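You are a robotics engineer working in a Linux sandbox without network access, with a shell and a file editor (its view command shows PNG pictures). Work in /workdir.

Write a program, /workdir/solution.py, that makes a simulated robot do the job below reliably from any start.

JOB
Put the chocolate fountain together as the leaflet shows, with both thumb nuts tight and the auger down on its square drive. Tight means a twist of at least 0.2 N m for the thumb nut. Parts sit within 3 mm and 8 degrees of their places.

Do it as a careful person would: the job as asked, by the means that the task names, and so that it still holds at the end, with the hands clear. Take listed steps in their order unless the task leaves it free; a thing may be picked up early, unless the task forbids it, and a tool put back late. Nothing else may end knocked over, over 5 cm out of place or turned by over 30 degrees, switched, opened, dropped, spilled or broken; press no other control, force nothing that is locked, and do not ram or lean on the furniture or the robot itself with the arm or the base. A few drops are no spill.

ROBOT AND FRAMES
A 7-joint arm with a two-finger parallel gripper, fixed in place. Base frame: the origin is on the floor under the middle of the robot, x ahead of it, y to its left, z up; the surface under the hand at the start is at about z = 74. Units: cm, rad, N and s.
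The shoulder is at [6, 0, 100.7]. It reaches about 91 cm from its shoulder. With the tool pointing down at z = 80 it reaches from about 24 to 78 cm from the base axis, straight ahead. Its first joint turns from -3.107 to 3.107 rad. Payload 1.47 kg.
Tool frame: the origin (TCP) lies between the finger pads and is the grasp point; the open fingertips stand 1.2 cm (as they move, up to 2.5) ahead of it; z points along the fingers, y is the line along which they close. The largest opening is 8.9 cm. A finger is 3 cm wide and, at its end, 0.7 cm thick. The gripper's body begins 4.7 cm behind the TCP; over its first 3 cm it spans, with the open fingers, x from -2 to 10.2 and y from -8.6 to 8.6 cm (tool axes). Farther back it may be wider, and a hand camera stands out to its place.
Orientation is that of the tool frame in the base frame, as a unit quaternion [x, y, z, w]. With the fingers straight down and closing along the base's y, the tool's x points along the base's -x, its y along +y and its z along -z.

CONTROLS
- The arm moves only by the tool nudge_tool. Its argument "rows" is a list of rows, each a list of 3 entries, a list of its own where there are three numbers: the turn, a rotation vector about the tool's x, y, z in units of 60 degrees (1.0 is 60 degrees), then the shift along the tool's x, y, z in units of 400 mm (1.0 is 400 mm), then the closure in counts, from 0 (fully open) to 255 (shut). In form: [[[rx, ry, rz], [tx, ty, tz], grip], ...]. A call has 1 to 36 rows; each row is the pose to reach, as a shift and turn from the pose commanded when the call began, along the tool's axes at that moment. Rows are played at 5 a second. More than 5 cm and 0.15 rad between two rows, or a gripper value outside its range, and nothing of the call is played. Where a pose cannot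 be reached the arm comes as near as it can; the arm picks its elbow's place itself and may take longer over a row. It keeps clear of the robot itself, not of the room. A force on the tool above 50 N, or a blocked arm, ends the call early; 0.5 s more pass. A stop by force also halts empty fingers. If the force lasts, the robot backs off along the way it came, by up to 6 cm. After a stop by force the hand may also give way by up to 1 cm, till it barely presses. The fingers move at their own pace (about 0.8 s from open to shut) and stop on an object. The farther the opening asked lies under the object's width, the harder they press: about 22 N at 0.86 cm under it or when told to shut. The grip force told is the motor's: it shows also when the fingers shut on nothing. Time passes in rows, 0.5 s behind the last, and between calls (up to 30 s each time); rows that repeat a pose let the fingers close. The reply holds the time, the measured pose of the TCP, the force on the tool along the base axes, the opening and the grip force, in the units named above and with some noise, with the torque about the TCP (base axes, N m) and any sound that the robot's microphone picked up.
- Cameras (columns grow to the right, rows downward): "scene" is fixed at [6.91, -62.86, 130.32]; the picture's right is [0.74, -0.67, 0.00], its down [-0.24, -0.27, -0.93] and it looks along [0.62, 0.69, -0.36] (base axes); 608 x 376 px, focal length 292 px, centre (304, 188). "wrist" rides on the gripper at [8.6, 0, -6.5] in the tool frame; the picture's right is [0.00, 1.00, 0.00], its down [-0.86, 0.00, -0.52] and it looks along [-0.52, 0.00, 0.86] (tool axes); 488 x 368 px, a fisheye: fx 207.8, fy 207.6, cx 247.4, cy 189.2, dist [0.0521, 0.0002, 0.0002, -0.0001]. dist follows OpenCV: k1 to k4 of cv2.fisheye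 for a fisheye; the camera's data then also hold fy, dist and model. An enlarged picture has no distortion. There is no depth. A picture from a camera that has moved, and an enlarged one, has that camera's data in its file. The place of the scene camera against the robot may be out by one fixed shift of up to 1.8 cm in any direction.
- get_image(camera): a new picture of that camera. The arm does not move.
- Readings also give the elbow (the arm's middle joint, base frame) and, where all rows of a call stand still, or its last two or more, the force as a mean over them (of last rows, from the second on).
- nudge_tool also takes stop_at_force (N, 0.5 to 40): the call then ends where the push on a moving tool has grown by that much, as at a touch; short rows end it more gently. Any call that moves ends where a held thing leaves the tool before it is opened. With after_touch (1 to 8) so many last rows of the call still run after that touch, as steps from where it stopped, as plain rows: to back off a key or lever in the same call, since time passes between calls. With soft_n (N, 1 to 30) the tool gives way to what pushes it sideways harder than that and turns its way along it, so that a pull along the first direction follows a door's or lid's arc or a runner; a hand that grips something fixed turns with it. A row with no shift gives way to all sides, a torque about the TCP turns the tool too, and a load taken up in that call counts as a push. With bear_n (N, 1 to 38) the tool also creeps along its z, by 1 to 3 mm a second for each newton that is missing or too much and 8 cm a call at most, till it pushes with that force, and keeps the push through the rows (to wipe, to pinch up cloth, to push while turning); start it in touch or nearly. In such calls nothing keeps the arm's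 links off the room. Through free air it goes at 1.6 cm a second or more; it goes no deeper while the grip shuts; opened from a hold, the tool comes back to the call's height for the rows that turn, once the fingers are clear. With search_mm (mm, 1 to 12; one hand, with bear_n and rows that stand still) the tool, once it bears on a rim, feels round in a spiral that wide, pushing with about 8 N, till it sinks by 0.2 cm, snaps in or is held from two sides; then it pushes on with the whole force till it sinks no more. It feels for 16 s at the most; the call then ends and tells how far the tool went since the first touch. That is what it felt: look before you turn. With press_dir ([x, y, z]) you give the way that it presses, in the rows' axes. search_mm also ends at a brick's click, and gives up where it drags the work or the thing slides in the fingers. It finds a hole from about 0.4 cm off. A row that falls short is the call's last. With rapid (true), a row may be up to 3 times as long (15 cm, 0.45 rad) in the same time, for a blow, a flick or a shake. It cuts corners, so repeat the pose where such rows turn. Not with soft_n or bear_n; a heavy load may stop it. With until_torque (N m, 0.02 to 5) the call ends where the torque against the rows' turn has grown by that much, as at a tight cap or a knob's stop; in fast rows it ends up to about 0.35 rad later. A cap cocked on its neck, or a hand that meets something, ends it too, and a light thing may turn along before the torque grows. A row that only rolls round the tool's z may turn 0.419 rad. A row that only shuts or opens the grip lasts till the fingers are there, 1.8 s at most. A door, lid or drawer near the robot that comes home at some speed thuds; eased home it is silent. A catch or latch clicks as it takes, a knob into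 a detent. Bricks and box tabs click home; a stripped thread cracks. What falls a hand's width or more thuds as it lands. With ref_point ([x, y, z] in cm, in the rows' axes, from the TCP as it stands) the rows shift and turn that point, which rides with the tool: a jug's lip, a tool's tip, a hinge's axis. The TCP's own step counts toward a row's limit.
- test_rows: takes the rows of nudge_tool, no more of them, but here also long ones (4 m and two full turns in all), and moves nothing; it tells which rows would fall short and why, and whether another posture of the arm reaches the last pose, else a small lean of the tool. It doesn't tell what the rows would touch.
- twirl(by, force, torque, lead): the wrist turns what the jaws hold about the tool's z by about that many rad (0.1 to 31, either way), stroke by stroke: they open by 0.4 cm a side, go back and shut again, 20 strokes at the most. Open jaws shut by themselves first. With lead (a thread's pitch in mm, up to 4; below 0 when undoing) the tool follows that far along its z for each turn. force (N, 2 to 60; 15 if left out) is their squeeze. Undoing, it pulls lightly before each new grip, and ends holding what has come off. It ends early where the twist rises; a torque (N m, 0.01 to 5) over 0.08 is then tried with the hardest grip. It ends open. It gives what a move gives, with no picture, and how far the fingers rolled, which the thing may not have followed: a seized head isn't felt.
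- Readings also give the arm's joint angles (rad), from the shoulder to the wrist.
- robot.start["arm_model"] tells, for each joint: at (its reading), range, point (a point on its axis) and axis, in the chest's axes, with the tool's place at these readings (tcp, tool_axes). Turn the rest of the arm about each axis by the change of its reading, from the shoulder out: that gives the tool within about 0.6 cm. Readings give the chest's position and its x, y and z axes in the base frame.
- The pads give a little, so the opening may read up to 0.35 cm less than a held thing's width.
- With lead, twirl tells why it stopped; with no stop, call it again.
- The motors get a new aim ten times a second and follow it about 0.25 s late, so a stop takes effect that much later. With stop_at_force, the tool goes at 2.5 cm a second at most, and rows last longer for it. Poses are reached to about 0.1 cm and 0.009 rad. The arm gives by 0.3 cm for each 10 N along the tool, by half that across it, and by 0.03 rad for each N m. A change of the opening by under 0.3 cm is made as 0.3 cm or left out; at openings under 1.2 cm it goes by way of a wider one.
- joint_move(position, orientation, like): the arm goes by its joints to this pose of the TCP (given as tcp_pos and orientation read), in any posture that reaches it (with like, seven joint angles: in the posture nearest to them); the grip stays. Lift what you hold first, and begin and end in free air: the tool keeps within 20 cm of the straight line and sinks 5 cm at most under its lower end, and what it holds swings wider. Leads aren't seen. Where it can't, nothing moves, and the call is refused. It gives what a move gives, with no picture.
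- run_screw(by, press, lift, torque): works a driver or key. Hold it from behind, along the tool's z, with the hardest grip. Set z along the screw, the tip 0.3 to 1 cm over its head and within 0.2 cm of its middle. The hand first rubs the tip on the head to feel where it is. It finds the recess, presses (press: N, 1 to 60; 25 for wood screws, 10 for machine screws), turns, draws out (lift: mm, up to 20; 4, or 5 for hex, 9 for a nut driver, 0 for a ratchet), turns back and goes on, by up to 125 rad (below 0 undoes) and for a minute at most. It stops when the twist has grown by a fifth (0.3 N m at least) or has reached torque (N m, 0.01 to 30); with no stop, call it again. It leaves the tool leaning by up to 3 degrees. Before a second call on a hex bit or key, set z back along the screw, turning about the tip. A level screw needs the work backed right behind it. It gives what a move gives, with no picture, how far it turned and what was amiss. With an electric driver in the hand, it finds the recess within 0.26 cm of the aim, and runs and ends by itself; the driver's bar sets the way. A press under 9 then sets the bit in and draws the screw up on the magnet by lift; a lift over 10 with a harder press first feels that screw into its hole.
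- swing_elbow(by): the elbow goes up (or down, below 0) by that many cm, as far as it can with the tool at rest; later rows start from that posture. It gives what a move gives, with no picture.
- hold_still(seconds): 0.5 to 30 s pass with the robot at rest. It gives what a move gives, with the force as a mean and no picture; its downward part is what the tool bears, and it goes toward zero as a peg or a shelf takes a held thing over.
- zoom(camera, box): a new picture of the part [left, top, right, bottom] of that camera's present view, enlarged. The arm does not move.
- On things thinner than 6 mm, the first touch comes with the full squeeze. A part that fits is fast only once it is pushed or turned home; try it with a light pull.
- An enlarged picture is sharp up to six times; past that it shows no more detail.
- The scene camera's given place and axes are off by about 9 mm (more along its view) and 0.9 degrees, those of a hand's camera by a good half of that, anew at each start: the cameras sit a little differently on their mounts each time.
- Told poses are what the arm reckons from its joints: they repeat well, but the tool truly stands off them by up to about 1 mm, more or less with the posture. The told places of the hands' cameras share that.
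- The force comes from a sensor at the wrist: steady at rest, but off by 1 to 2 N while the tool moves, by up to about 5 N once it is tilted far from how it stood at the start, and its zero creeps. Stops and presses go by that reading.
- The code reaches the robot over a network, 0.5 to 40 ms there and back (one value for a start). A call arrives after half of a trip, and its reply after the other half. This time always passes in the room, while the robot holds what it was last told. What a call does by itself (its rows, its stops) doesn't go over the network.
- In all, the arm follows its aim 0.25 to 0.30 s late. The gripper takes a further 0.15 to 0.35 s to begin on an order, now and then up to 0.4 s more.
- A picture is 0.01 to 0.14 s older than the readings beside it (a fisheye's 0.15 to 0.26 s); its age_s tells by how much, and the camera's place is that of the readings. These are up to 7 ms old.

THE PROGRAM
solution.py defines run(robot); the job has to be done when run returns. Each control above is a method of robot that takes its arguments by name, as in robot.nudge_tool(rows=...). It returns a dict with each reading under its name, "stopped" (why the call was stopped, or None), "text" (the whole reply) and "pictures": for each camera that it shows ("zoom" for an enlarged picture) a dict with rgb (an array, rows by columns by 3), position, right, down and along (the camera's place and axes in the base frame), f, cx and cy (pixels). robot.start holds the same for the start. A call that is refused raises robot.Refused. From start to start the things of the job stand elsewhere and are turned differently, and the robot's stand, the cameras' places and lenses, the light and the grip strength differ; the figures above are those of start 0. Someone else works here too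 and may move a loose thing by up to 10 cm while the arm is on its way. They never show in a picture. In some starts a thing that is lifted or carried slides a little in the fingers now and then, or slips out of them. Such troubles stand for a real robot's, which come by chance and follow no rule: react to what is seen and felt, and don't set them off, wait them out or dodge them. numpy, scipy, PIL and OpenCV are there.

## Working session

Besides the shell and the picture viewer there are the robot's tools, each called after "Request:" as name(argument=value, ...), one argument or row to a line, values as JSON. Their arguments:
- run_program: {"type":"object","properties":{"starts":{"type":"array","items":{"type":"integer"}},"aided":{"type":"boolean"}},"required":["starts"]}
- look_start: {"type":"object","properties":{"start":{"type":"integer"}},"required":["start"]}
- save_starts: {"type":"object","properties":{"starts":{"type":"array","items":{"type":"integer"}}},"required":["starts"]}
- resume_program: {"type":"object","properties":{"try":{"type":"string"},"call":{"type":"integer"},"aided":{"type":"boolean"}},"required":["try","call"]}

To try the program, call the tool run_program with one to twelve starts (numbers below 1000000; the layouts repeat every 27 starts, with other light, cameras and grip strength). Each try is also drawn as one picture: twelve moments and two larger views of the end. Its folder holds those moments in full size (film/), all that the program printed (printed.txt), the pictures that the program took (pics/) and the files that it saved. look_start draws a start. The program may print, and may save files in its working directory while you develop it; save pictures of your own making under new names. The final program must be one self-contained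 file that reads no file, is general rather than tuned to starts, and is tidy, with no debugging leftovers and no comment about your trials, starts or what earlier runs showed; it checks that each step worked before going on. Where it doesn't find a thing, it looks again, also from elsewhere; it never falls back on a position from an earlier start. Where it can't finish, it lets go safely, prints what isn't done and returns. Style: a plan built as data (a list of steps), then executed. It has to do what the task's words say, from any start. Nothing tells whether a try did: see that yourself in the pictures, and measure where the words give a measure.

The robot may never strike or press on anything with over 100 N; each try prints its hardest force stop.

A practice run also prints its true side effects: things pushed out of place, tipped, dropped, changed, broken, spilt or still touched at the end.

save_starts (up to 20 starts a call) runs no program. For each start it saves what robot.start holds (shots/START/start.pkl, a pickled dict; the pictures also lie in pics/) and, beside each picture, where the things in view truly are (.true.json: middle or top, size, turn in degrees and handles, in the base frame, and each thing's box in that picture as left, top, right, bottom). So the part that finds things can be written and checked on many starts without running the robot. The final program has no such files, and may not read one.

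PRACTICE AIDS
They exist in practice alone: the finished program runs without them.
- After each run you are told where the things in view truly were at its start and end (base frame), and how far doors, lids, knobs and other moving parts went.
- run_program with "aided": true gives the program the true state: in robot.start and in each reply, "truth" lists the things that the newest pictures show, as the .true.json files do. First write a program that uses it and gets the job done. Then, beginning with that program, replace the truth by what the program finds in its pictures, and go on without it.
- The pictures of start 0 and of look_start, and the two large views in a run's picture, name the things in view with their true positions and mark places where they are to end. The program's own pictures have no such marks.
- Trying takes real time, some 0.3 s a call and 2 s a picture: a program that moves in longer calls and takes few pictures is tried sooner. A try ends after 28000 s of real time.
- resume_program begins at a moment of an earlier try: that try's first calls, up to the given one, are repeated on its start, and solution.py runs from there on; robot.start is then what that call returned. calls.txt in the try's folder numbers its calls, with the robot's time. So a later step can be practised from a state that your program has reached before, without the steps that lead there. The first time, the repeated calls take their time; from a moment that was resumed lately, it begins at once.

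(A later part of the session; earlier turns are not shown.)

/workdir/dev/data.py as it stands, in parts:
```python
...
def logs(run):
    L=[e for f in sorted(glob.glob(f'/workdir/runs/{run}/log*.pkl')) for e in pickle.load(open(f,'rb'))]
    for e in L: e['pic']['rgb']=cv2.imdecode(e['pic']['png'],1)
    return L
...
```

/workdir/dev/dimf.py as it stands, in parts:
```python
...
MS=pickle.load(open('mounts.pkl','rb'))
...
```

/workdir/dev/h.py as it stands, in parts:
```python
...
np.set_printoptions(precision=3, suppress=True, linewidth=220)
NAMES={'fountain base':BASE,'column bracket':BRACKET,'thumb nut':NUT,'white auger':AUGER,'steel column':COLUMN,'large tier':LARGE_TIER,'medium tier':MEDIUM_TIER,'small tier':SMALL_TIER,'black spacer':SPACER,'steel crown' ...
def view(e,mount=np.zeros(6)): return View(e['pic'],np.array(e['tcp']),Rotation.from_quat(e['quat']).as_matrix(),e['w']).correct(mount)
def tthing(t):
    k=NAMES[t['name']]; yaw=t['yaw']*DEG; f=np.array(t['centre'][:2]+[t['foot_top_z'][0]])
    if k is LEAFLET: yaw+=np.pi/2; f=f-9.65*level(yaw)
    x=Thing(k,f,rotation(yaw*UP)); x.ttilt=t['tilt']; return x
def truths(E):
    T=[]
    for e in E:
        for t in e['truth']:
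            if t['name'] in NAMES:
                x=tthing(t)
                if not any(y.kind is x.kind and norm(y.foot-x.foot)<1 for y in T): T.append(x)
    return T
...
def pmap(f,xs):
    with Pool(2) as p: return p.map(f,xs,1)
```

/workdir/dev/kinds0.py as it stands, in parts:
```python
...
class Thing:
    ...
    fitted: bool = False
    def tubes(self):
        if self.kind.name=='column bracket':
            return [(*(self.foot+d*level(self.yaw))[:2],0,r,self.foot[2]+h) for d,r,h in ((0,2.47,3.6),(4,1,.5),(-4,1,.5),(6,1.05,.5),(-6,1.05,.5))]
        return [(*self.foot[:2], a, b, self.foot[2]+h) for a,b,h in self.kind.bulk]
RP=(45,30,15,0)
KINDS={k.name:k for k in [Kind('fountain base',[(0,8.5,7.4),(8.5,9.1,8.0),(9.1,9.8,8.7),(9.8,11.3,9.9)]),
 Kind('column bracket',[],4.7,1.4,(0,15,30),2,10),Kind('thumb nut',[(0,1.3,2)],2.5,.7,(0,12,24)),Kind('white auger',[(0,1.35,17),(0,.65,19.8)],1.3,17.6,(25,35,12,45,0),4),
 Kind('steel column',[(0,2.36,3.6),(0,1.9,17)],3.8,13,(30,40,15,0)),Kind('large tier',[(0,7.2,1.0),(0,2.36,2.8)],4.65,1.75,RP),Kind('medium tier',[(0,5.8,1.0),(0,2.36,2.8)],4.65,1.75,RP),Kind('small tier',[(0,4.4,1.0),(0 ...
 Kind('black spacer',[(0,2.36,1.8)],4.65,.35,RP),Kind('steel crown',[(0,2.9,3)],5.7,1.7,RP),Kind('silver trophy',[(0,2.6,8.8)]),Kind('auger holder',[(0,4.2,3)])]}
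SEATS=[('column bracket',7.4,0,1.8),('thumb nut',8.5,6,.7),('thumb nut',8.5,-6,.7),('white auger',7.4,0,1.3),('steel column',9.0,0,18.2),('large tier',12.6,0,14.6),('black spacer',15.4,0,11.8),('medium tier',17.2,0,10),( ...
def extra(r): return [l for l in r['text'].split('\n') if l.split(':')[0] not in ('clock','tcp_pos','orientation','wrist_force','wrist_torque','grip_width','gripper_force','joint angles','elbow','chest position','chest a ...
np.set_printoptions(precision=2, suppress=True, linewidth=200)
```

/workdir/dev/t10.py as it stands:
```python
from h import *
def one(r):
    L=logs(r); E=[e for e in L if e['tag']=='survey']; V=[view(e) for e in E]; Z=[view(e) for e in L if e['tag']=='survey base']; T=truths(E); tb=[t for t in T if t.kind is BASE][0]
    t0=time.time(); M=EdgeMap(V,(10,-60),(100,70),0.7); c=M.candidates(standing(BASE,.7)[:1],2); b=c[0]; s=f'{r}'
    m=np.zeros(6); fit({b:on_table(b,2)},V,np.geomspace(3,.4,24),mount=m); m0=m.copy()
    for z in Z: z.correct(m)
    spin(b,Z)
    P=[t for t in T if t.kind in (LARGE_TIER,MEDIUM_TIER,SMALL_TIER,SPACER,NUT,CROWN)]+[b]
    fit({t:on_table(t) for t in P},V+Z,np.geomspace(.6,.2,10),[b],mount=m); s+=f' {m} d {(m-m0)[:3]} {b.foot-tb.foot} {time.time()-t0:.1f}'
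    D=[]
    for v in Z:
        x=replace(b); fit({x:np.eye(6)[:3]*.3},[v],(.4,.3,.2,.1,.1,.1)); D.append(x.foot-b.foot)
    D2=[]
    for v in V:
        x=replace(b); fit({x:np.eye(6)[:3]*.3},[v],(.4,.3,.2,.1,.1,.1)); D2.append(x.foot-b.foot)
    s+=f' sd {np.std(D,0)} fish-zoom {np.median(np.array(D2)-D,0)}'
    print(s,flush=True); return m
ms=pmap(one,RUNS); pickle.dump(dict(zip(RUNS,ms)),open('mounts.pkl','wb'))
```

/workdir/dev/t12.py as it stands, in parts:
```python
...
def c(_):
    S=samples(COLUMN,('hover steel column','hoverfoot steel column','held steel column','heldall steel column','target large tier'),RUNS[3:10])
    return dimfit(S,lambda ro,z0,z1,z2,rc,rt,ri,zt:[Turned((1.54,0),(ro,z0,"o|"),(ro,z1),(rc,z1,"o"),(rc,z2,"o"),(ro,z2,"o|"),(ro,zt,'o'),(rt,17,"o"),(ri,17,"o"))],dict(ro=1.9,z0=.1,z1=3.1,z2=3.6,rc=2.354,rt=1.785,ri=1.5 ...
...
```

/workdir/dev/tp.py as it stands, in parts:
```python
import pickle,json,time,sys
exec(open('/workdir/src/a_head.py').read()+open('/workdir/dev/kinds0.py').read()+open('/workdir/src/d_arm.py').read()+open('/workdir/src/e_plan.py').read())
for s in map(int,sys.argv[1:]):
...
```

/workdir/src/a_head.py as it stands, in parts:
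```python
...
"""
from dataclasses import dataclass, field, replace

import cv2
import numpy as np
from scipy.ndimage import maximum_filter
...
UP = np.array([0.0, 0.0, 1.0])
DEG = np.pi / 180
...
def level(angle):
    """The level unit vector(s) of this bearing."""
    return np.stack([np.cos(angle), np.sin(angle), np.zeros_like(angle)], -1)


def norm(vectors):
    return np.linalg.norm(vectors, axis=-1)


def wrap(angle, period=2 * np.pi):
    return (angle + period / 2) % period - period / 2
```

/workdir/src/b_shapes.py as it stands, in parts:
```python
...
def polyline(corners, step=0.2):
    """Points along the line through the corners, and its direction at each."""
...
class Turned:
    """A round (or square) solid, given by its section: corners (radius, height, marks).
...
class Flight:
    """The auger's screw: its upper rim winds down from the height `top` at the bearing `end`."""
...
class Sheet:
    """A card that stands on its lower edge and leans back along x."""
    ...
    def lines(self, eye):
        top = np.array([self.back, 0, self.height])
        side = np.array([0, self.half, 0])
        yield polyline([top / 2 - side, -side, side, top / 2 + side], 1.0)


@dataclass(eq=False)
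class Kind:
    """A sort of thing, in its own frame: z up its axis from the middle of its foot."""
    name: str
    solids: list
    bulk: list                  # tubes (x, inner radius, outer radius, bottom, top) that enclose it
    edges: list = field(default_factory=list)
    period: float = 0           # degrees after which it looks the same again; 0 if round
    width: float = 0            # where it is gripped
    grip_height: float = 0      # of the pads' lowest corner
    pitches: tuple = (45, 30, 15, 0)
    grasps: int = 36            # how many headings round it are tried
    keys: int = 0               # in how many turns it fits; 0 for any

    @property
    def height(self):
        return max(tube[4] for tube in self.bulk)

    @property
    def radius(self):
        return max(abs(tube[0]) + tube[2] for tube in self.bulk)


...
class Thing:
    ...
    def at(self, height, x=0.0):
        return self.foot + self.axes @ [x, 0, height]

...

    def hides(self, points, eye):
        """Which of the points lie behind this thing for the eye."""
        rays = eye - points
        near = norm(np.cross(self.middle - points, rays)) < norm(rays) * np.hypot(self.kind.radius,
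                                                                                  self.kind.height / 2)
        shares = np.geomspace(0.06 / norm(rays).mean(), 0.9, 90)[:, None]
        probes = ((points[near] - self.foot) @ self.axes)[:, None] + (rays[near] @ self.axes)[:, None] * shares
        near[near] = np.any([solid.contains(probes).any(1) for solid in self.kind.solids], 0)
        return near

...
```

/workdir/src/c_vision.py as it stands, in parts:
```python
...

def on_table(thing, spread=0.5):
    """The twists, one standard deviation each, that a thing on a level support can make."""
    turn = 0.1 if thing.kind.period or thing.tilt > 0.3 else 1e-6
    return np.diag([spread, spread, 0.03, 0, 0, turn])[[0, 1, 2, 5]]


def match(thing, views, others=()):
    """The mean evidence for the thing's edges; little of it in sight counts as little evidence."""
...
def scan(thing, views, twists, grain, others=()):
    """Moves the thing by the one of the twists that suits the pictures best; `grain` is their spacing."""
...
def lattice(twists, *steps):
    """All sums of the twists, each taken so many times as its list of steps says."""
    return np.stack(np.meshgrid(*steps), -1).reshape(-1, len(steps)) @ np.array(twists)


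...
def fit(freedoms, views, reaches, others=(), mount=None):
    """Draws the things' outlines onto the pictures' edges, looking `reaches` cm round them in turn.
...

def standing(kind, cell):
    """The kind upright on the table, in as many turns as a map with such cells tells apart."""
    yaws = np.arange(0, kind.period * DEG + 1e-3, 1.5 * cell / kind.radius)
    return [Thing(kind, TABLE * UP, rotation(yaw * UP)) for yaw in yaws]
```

```bash
cd /workdir/src; python3 - <<'EOF'
s=open('b_shapes.py').read()
a=s.index('@dataclass(eq=False)\nclass Kind'); b=s.index('@dataclass(eq=False)\nclass Thing')
s=s[:a]+'''class Grip(NamedTuple):
    width: float
    depth: float    # from the pads' foremost corner to the part's far end


class Side(NamedTuple):
    """How a part lies when it has fallen over, and how it is taken to be turned."""
    tilt: float     # degrees
    lift: float     # of the middle of its foot
    by_top: Grip
    by_foot: Grip = None
    spins: tuple = (0,)


@dataclass(eq=False)
class Kind:
    """A sort of thing, in its own frame: z up its axis from the middle of its foot."""
    name: str
    solids: list
    bulk: list                  # tubes (x, y, inner radius, outer radius, bottom, top) that enclose it
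    edges: list = field(default_factory=list)
    period: int = 0             # degrees after which it looks the same again; 0 if it is round
    grip: Grip = None
    side: Side = None
    pitches: tuple = (45, 30, 15, 0)    # of the hand that fits it, in degrees, the best first
    bearings: int = 36          # from how many sides it can be taken
    keys: int = 0               # in how many turns it fits; 0 for any

    @property
    def height(self):
        return max(tube[5] for tube in self.bulk)

    @property
    def radius(self):
        return max(np.hypot(*tube[:2]) + tube[3] for tube in self.bulk)


def tube(radius, top, bottom=0.0, inner=0.0, x=0.0, y=0.0):
    return x, y, inner, radius, bottom, top


def tier(name, radius, hub):
    skirt = [(2.355 + share * (radius - 2.355), z) for share, z in ((0.82, 0.6), (0.52, 1.15))]
    solid = Turned((1.96, 0.1), (radius, 0, "o"), *skirt, (2.355, hub, "o|"), (2.355, 2.8, "o"),
                   (2.08, 2.8, "o"), (1.96, 2.68))
    return Kind(name, [solid], [tube(radius, 1.1), tube(2.36, 2.8)], grip=Grip(4.65, 1.78), pitches=(45, 30))


BASE = Kind(
    "base",
    [Turned((0, 0), (7.8, 0), (7.8, 7), (11.31, 9.9, "o"), (10.82, 9.9, "o"), (8.53, 7.49, "o"), (8.3, 7.4),
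            (0, 7.4)),
     Turned((0, 7.4), (0.36, 7.4, "|"), (0.36, 8.6, "o"), (0, 8.6), square=True),
     *[Turned((0, 7.4), (0.3, 7.4, "|"), (0.3, 9), (0.2, 9.1, "o"), (0, 9.1), x=x) for x in (6, -6)]],
    [tube(8.5, 7.4), tube(9.1, 8, 7, 8.5), tube(9.8, 8.7, 7.5, 9.1), tube(11.3, 9.9, 8.2, 9.8)], period=180)
BRACKET = Kind(
    "bracket",
    [Turned((1.55, 1.2), (2.46, 1.2, "o|"), (2.46, 3.6, "o"), (2.06, 3.6, "o"), (1.95, 3.48), (1.95, 1.6),
            (1.55, 1.6)),
     *[Turned((0.43, 0), (1.05, 0), (1.05, 0.5, "o"), (0.43, 0.5, "o"), x=x) for x in (6, -6)]],
    [tube(2.47, 3.6), *[tube(1.05, 0.5, x=x) for x in (-6, -4.5, -3, 3, 4.5, 6)]],
    edges=[polyline([(2.9 * x, y, 0.5), (5.1 * x, y, 0.5)]) for x in (1, -1) for y in (0.78, -0.78)],
    period=180, grip=Grip(4.7, 1.4), side=Side(90, 2.4, Grip(4.9, 1.7), Grip(4.7, 0.35), (78, 90, 102)),
    pitches=(0, 15, -15, 30, -30), bearings=10, keys=2)
NUT = Kind(
    "thumb nut",
    [Turned((0.37, 0, "o"), (0.7, 0, "o"), (0.7, 0.6), (1.26, 0.6, "o|"), (1.26, 2, "o"), (0.37, 2, "o"))],
    [tube(1.3, 2)], grip=Grip(2.5, 0.9), side=Side(90, 1.25, Grip(2.5, 0.3), Grip(2.5, 0.25)), pitches=(0, 12, 24))
AUGER = Kind(
    "auger",
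    [Turned((0, 0), (0.91, 0, "o|"), (0.91, 1.93, "o"), (0, 1.93), square=True),
     Turned((0, 2), (0.45, 2), (0.45, 17.45), (0.65, 17.45, "o|"), (0.65, 19.65), (0.63, 19.76, "o"), (0, 19.8)),
     Flight(radius=1.354, lead=2.152, bottom=2.5, top=17.23, end=0.015)],
    [tube(1.35, 17.2), tube(0.65, 19.8, 17.2)], period=360, grip=Grip(1.3, 17.65),
    side=Side(90, 1.35, Grip(1.3, 17.65), spins=(0, 72, 144, 216, 288)), pitches=(25, 35, 12, 45, 0), keys=4)
COLUMN = Kind(
    "column",
    [Turned((1.55, 0), (1.905, 0.11, "o|"), (1.905, 3.09), (2.36, 3.09, "o"), (2.36, 3.6, "o"), (1.905, 3.6, "o|"),
            (1.905, 16.87, "o"), (1.785, 17, "o"), (1.55, 17, "o"))],
    [tube(2.36, 3.6, 3), tube(1.9, 17)], grip=Grip(3.8, 13), side=Side(92, 2.4, Grip(3.8, 11)),
    pitches=(30, 40, 15, 0))
SPACER = Kind(
    "spacer",
    [Turned((1.96, 0.1, "o"), (2.08, 0), (2.355, 0, "o|"), (2.355, 1.8, "o"), (2.08, 1.8, "o"), (1.96, 1.68))],
    [tube(2.36, 1.8)], grip=Grip(4.65, 0.35), side=Side(90, 2.27, Grip(4.65, 0.35)))
CROWN = Kind(
    "crown",
    [Turned((1.96, 0.1), (2.08, 0, "o"), (2.355, 0, "o|"), (2.355, 1.6, "o|"), (2.9, 3, "o"), (2.6, 3, "o"),
            (2.0, 1.6, "o"), (1.56, 1.57, "o"), (1.56, 1.2), (1.96, 1.2))],
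    [tube(2.9, 3)], grip=Grip(5.7, 1.7), side=Side(80, 2.25, Grip(5.7, 1.2), Grip(4.65, 1.5)))
LARGE_TIER = tier("large tier", 7.23, 1.6)
MEDIUM_TIER = tier("medium tier", 5.83, 1.6)
SMALL_TIER = tier("small tier", 4.42, 1.5)
HOLDER = Kind(
    "auger holder", [Turned((1.5, 0), (2.96, 0, "o|"), (2.96, 2.96, "o"), (1.5, 3), square=True)],
    [tube(3.1, 3), *[tube(1.3, 3, x=x, y=y) for x in (2, -2) for y in (2, -2)]], period=90)
TROPHY = Kind(
    "trophy", [Turned((0, 0), (2.16, 0, "o"), (0.5, 1), (0.5, 3), (1.98, 4.5, "|"), (2.36, 8.8, "o"), (0, 8))],
    [tube(2.2, 1), tube(2.45, 8.8, 3.5)])
LEAFLET = Kind(
    "leaflet", [Sheet(42.1, 14.4, 26.5)],
    [tube(3, 5.3 * (row + 1), x=2.5 + 2.9 * row, y=y) for row in range(5) for y in np.linspace(-19.5, 19.5, 11)],
    period=360)


'''+s[b:]
s=s.replace("polyline([top / 2 - side, -side, side, top / 2 + side], 1.0)","polyline([top - side, -side, side, top + side, top - side], 1.5)")
s=s.replace('''    def hides(self, points, eye):''','''    def tubes(self):
        """Upright tubes that enclose the thing where it is."""
        tubes = np.array(self.kind.bulk, float)
        if self.tilt < 0.5:
            tubes[:, :2] = tubes[:, :2] @ self.axes[:2, :2].T + self.foot[:2]
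            tubes[:, 4:] += self.foot[2]
            return tubes
        balls = [(self.at(z, x), radius) for x, _, _, radius, bottom, top in tubes
                 for z in np.linspace(bottom, top, int(top - bottom) + 2)]
        return np.array([tube(radius, z + radius, z - radius, x=x, y=y) for (x, y, z), radius in balls])

    def hides(self, points, eye):''')
s=s.replace('''    @property
    def height(self):''','''    @cached_property
    def height(self):''').replace('''    @property
    def radius(self):''','''    @cached_property
    def radius(self):''')
open('b_shapes.py','w').write(s)

s=open('a_head.py').read()
s=s.replace("from dataclasses import dataclass, field, replace\n","from dataclasses import dataclass, field, replace\nfrom functools import cached_property\nfrom typing import NamedTuple\n")
open('a_head.py','w').write(s)

s=open('c_vision.py').read()
a=s.index('def standing')
s=s[:a]+'''def posed(kind, point, yaw=0.0, tilt=0.0, spun=0.0):
    """The kind at rest with its middle over the point: upright, on its side or upside down."""
    lift = 0 if tilt < 0.5 else kind.height if tilt > 2.6 else kind.side.lift
    axes = Rotation.from_euler("ZYZ", [yaw, tilt, spun]).as_matrix()
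    return Thing(kind, point + lift * UP - axes[:, 2] * [1, 1, 0] * kind.height / 2, axes)


def resting_poses(kind, support, cell, fallen):
    """For each way in which the kind can rest, as many turns as a map with such cells tells apart."""
    ways = [(0, 0, kind.period, kind.radius)]
    if fallen and kind.side:
        ways += [(kind.side.tilt, spun, 360, max(kind.radius, kind.height / 2)) for spun in kind.side.spins]
        ways += [(180, 0, kind.period, kind.radius)] if kind.side.by_foot else []
    return [[posed(kind, support * UP, yaw, tilt * DEG, spun * DEG)
             for yaw in np.arange(0, period * DEG + 1e-3, 1.5 * cell / size)] for tilt, spun, period, size in ways]


def settle(thing, views, twists, trials, grain, others):
    """Fits the thing from where it is and from the best of the trial twists; gives the better match."""
    others = [other for other in others if other is not thing]
    stayed, moved = replace(thing), replace(thing)
    scan(moved, views, trials, grain, others)
    scores = []
    for trial in (stayed, moved):
        fit({trial: twists}, views, np.geomspace(0.25, 0.06, 7), others)
        scores.append(match(trial, views, others))
    best = moved if scores[1] > scores[0] + 0.02 else stayed
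    thing.foot, thing.axes = best.foot, best.axes
    return max(scores)


def settle_resting(thing, views, others, span=0.8, grain=0.1):
    """Finds a thing that rests within `span` of where it is thought to be."""
    steps = np.arange(-span, span + 0.01, grain)
    return settle(thing, views, on_table(thing, rise=0.08), lattice(np.eye(6)[:2], steps, steps), grain, others)


def settle_held(thing, views, others):
    """Finds a held part, which may have slid down and swung between the pads."""
    tcp, across = views[0].tcp, views[0].tool[:, 1]
    pivot = tcp + views[0].tool[:, 2] * 1.5
    ahead, down, aside = (np.append(way, [0, 0, 0]) for way in (np.cross(across, UP), -UP, across))
    swing, sway = (np.append(np.cross(axis, thing.foot - pivot), axis) for axis in (across, np.cross(across, UP)))
    turn = np.append([0, 0, 0], thing.axes[:, 2]) * (thing.kind.period > 0)
    lever = max(thing.kind.radius, norm(thing.foot - pivot))
    trials = lattice([down, ahead, swing, turn], np.arange(-0.4, 3.1, 0.1), np.arange(-0.4, 0.41, 0.1),
                     np.arange(-7, 8) * 0.12 / lever, [0])
    if thing.kind is BRACKET:
        scan(thing, views, np.outer(np.arange(-20, 21) * DEG, turn), 0.2, others)
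    twists = np.array([0.3 * down, 0.15 * ahead, 0.15 * aside, 0.02 * swing, 0.005 * sway, 0.03 * turn])
    return settle(thing, views, twists, trials, 0.1, others)


'''
s=s.replace("def on_table(thing, spread=0.5):","def on_table(thing, spread=0.5, rise=0.03):").replace("[spread, spread, 0.03, 0, 0, turn]","[spread, spread, rise, 0, 0, turn]")
open('c_vision.py','w').write(s)
EOF
cd ../dev; cat > t15.py <<'EOF'
from dimf import *
def one(r):
    L=logs(r); out=[]; i=0
    while i<len(L):
        e=L[i]; what,_,name=e['tag'].partition(' '); E=[e]; i+=1
        if what not in('hover','open','over','done'): continue
        follow={'hover':('hover','hoverfoot'),'over':('held','target'),'done':('done',),'open':()}[what]
        while i<len(L) and L[i]['tag'].split()[0] in follow and 'model' not in L[i]['pic']: E.append(L[i]); i+=1
        k=NAMES[name]; T=truths(E); V=[view(x,MS[r]) for x in E]; P=sorted([t for t in T if t.kind is k],key=lambda t:norm(t.foot-e['tcp'])); t0=time.time()
        if not P or what=='over' and len(E)<3: continue
        p=P[0]; f=p.foot.copy(); y=p.yaw; rs=np.random.RandomState(i)
        if what!='over':
            p.foot=p.foot+rs.randn(3)*[.15,.15,0]; m=settle_resting(p,V,T); err=p.foot-f
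            g=replace(p,foot=f+level(rs.rand()*7)*(k.radius*.5+2)); m2=settle_resting(g,V,[t for t in T if t is not p])
        else:
            p.foot=p.foot+rs.rand()*UP*(1.5 if k.height>9 else .5); m=settle_held(p,V,T); T2=[t for t in T if t.kind is BASE]
            if not T2: continue
            b=T2[0]; fb=b.foot.copy(); F=[t for t in T if t is not p and t is not b and t.foot[2]>80]
            m2=settle_resting(b,V,T); d=b.foot-fb
            if k not in (BRACKET,NUT,AUGER):
                g=[t for t in T if t.kind is (AUGER if k is COLUMN else COLUMN)][0]; top=g.at(17)
                m2=settle(g,V,np.diag([.1,.1,.1,.01,.01,.05*(k is COLUMN)]),lattice(np.eye(6)[:2],*[np.arange(-.5,.51,.1)]*2),.1,T); d=g.at(17)-top
            elif k is NUT:
                off=6*np.sign((f-fb)@b.axes[:,0]); d=b.at(9,off)-tthing([t for t in e['truth'] if t['name']=='fountain base'][0]).at(9,off)
            err=p.foot-f-d
        h=np.cross(V[0].tool[:,1],UP); out.append((what,k.name,r[4:],err@h,err@V[0].tool[:,1],err[2],wrap(p.yaw-y)/DEG,p.tilt/DEG,m,m2,time.time()-t0))
    return out
O=sum(pmap(one,RUNS),[]); pickle.dump(O,open('/tmp/O.pkl','wb'))
np.set_printoptions(precision=2)
for w in ('hover','open','over','done'):
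    for k in dict.fromkeys(o[1] for o in O):
        S=[o for o in O if o[:2]==(w,k)]; A=np.array([o[3:] for o in S])
        print(f'{w:5} {k:11} mean',A[:,:3].mean(0),'sd',A[:,:3].std(0),'max',abs(A[:,:5]).max(0),f'm {A[:,5].min():.2f} {np.median(A[:,5]):.2f} m2 {A[:,6].min():.2f} {A[:,6].max():.2f} t {A[:,7].mean():.1f}',S[norm(A[:,:2]).argmax()][2][5:])
EOF
python3 t10.py | cut -c1-150; time python3 t15.py
```

```text
hover bracket     mean [ 0.06 -0.04  0.05] sd [0.08 0.06 0.05] max [0.28 0.14 0.18 0.56 0.  ] m 0.65 0.75 m2 0.02 0.14 t 0.4 11
hover thumb nut   mean [ 0.09 -0.02 -0.01] sd [0.1  0.05 0.03] max [0.31 0.13 0.1  0.   0.  ] m 0.71 0.81 m2 0.02 0.29 t 0.2 13
hover auger       mean [0.05 0.   0.01] sd [0.1  0.1  0.07] max [0.28 0.3  0.15 0.84 0.  ] m 0.56 0.60 m2 0.03 0.21 t 0.9 11
hover column      mean [ 0.02 -0.02  0.08] sd [0.1  0.11 0.06] max [0.26 0.29 0.22 0.   0.  ] m 0.64 0.70 m2 0.04 0.24 t 0.6 11
hover large tier  mean [ 0.02 -0.05  0.03] sd [0.07 0.04 0.08] max [0.16 0.13 0.16 0.   0.  ] m 0.67 0.70 m2 0.02 0.21 t 0.3 13
hover spacer      mean [ 0.02 -0.02  0.04] sd [0.04 0.06 0.06] max [0.12 0.12 0.18 0.   0.  ] m 0.72 0.80 m2 -0.00 0.20 t 0.3 14
hover medium tier mean [ 0.03 -0.06  0.03] sd [0.07 0.04 0.06] max [0.13 0.15 0.15 0.   0.  ] m 0.58 0.72 m2 0.04 0.22 t 0.3 10
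hover small tier  mean [ 0.01 -0.07  0.05] sd [0.05 0.08 0.06] max [0.11 0.24 0.16 0.   0.  ] m 0.56 0.65 m2 -0.00 0.15 t 0.3 9
hover crown       mean [-0.   -0.03  0.06] sd [0.07 0.03 0.07] max [0.13 0.08 0.15 0.   0.  ] m 0.64 0.70 m2 0.03 0.15 t 0.3 5
open  bracket     mean [ 0.09 -0.03  0.07] sd [0.09 0.06 0.05] max [0.33 0.14 0.18 0.88 0.  ] m 0.56 0.74 m2 0.00 0.24 t 0.2 11
open  thumb nut   mean [ 0.07 -0.01  0.05] sd [0.1  0.05 0.04] max [0.32 0.16 0.16 0.   0.  ] m 0.58 0.66 m2 -0.00 0.32 t 0.1 13
open  auger       mean [0.05 0.02 0.04] sd [0.11 0.09 0.05] max [0.33 0.31 0.14 1.46 0.  ] m 0.55 0.63 m2 0.03 0.27 t 0.3 11
open  column      mean [ 0.08 -0.    0.07] sd [0.08 0.1  0.04] max [0.29 0.3  0.13 0.   0.  ] m 0.40 0.60 m2 0.09 0.45 t 0.2 11
open  large tier  mean [ 0.13 -0.04  0.07] sd [0.21 0.05 0.06] max [0.8  0.13 0.2  0.   0.  ] m 0.36 0.67 m2 0.12 0.56 t 0.2 13
open  spacer      mean [ 0.01 -0.02  0.06] sd [0.05 0.06 0.07] max [0.11 0.15 0.17 0.   0.  ] m 0.64 0.71 m2 0.06 0.52 t 0.2 14
open  medium tier mean [ 0.03 -0.05  0.06] sd [0.08 0.04 0.06] max [0.15 0.11 0.14 0.   0.  ] m 0.33 0.69 m2 0.08 0.42 t 0.2 14
open  small tier  mean [ 0.01 -0.05  0.06] sd [0.06 0.07 0.07] max [0.12 0.19 0.18 0.   0.  ] m 0.40 0.63 m2 0.03 0.50 t 0.2 6
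open  crown       mean [-0.01 -0.01  0.08] sd [0.07 0.05 0.09] max [0.12 0.08 0.19 0.   0.  ] m 0.59 0.64 m2 0.03 0.40 t 0.2 5
over  bracket     mean [ 0.01 -0.02  0.02] sd [0.06 0.04 0.07] max [0.11 0.1  0.19 0.54 2.94] m 0.61 0.71 m2 0.49 0.73 t 1.4 6
over  thumb nut   mean [ 0.   -0.   -0.01] sd [0.05 0.06 0.03] max [0.11 0.13 0.08 0.   0.59] m 0.54 0.62 m2 0.50 0.74 t 1.0 8
over  auger       mean [ 0.02 -0.01  0.09] sd [0.06 0.06 0.09] max [0.13 0.14 0.27 1.59 1.8 ] m 0.31 0.58 m2 0.48 0.64 t 1.6 11
over  column      mean [-0.06  0.    0.07] sd [0.24 0.1  0.08] max [0.89 0.19 0.29 0.06 3.59] m 0.36 0.67 m2 0.42 0.61 t 1.8 11
over  large tier  mean [-0.   -0.02  0.11] sd [0.03 0.05 0.07] max [0.07 0.1  0.29 0.01 1.31] m 0.57 0.66 m2 0.67 0.75 t 1.5 4
over  spacer      mean [0.   0.02 0.05] sd [0.04 0.04 0.06] max [0.09 0.08 0.19 0.01 2.46] m 0.65 0.76 m2 0.61 0.77 t 1.5 10
over  medium tier mean [ 0.01 -0.01  0.11] sd [0.04 0.04 0.06] max [0.07 0.08 0.26 0.01 1.3 ] m 0.56 0.61 m2 0.68 0.74 t 1.6 1
over  small tier  mean [-0.04  0.03  0.07] sd [0.07 0.03 0.03] max [0.23 0.1  0.12 0.   0.6 ] m 0.43 0.53 m2 0.71 0.78 t 1.6 6
over  crown       mean [-0.02 -0.    0.06] sd [0.04 0.03 0.03] max [0.12 0.06 0.12 0.01 0.35] m 0.49 0.55 m2 0.62 0.69 t 1.8 1
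done  bracket     mean [ 0.07 -0.01  0.03] sd [0.08 0.07 0.04] max [0.26 0.17 0.12 0.4  0.  ] m 0.55 0.63 m2 0.00 0.11 t 0.6 11
done  thumb nut   mean [ 0.09 -0.03  0.01] sd [0.09 0.07 0.02] max [0.34 0.18 0.05 0.   0.  ] m 0.66 0.79 m2 0.05 0.24 t 0.4 11
done  auger       mean [ 0.01 -0.01  0.03] sd [0.08 0.1  0.05] max [0.21 0.31 0.1  1.04 0.  ] m 0.50 0.61 m2 0.04 0.15 t 0.8 11
done  column      mean [ 0.03 -0.04  0.06] sd [0.06 0.06 0.03] max [0.18 0.13 0.11 0.   0.  ] m 0.55 0.62 m2 0.08 0.19 t 0.7 14
done  large tier  mean [ 0.01 -0.05  0.03] sd [0.07 0.04 0.07] max [0.13 0.12 0.14 0.   0.  ] m 0.47 0.53 m2 0.06 0.17 t 0.6 13
done  spacer      mean [ 0.08 -0.01  0.01] sd [0.06 0.05 0.05] max [0.2  0.12 0.11 0.   0.  ] m 0.62 0.70 m2 -0.02 0.32 t 0.5 7
done  medium tier mean [ 0.05 -0.03  0.02] sd [0.07 0.03 0.06] max [0.18 0.08 0.12 0.   0.  ] m 0.48 0.53 m2 0.03 0.21 t 0.5 1
done  small tier  mean [ 0.06 -0.05  0.04] sd [0.05 0.07 0.04] max [0.17 0.18 0.12 0.   0.  ] m 0.52 0.58 m2 -0.01 0.13 t 0.5 6
done  crown       mean [ 0.   -0.03  0.05] sd [0.07 0.03 0.07] max [0.12 0.08 0.13 0.   0.  ] m 0.70 0.73 m2 0.04 0.16 t 0.5 6multiprocessing.pool.RemoteTraceback: 
"""
Traceback (most recent call last):
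  File "/workdir/dev/t10.py", line 4, in one
    t0=time.time(); M=EdgeMap(V,(10,-60),(100,70),0.7); c=M.candidates(standing(BASE,.7)[:1],2); b=c[0]; s=f'{r}'
                                                                       ^^^^^^^^
NameError: name 'standing' is not defined
"""

The above exception was the direct cause of the following exception:

Traceback (most recent call last):
  File "/workdir/dev/t10.py", line 18, in <module>
    ms=pmap(one,RUNS); pickle.dump(dict(zip(RUNS,ms)),open('mounts.pkl','wb'))
  File "/workdir/dev/h.py", line 27, in pmap
    with Pool(2) as p: return p.map(f,xs,1)
                              ~~~~~^^^^^^^^
NameError: name 'standing' is not defined

real	2m58.997s
user	5m25.535s
sys	0m4.322s
```

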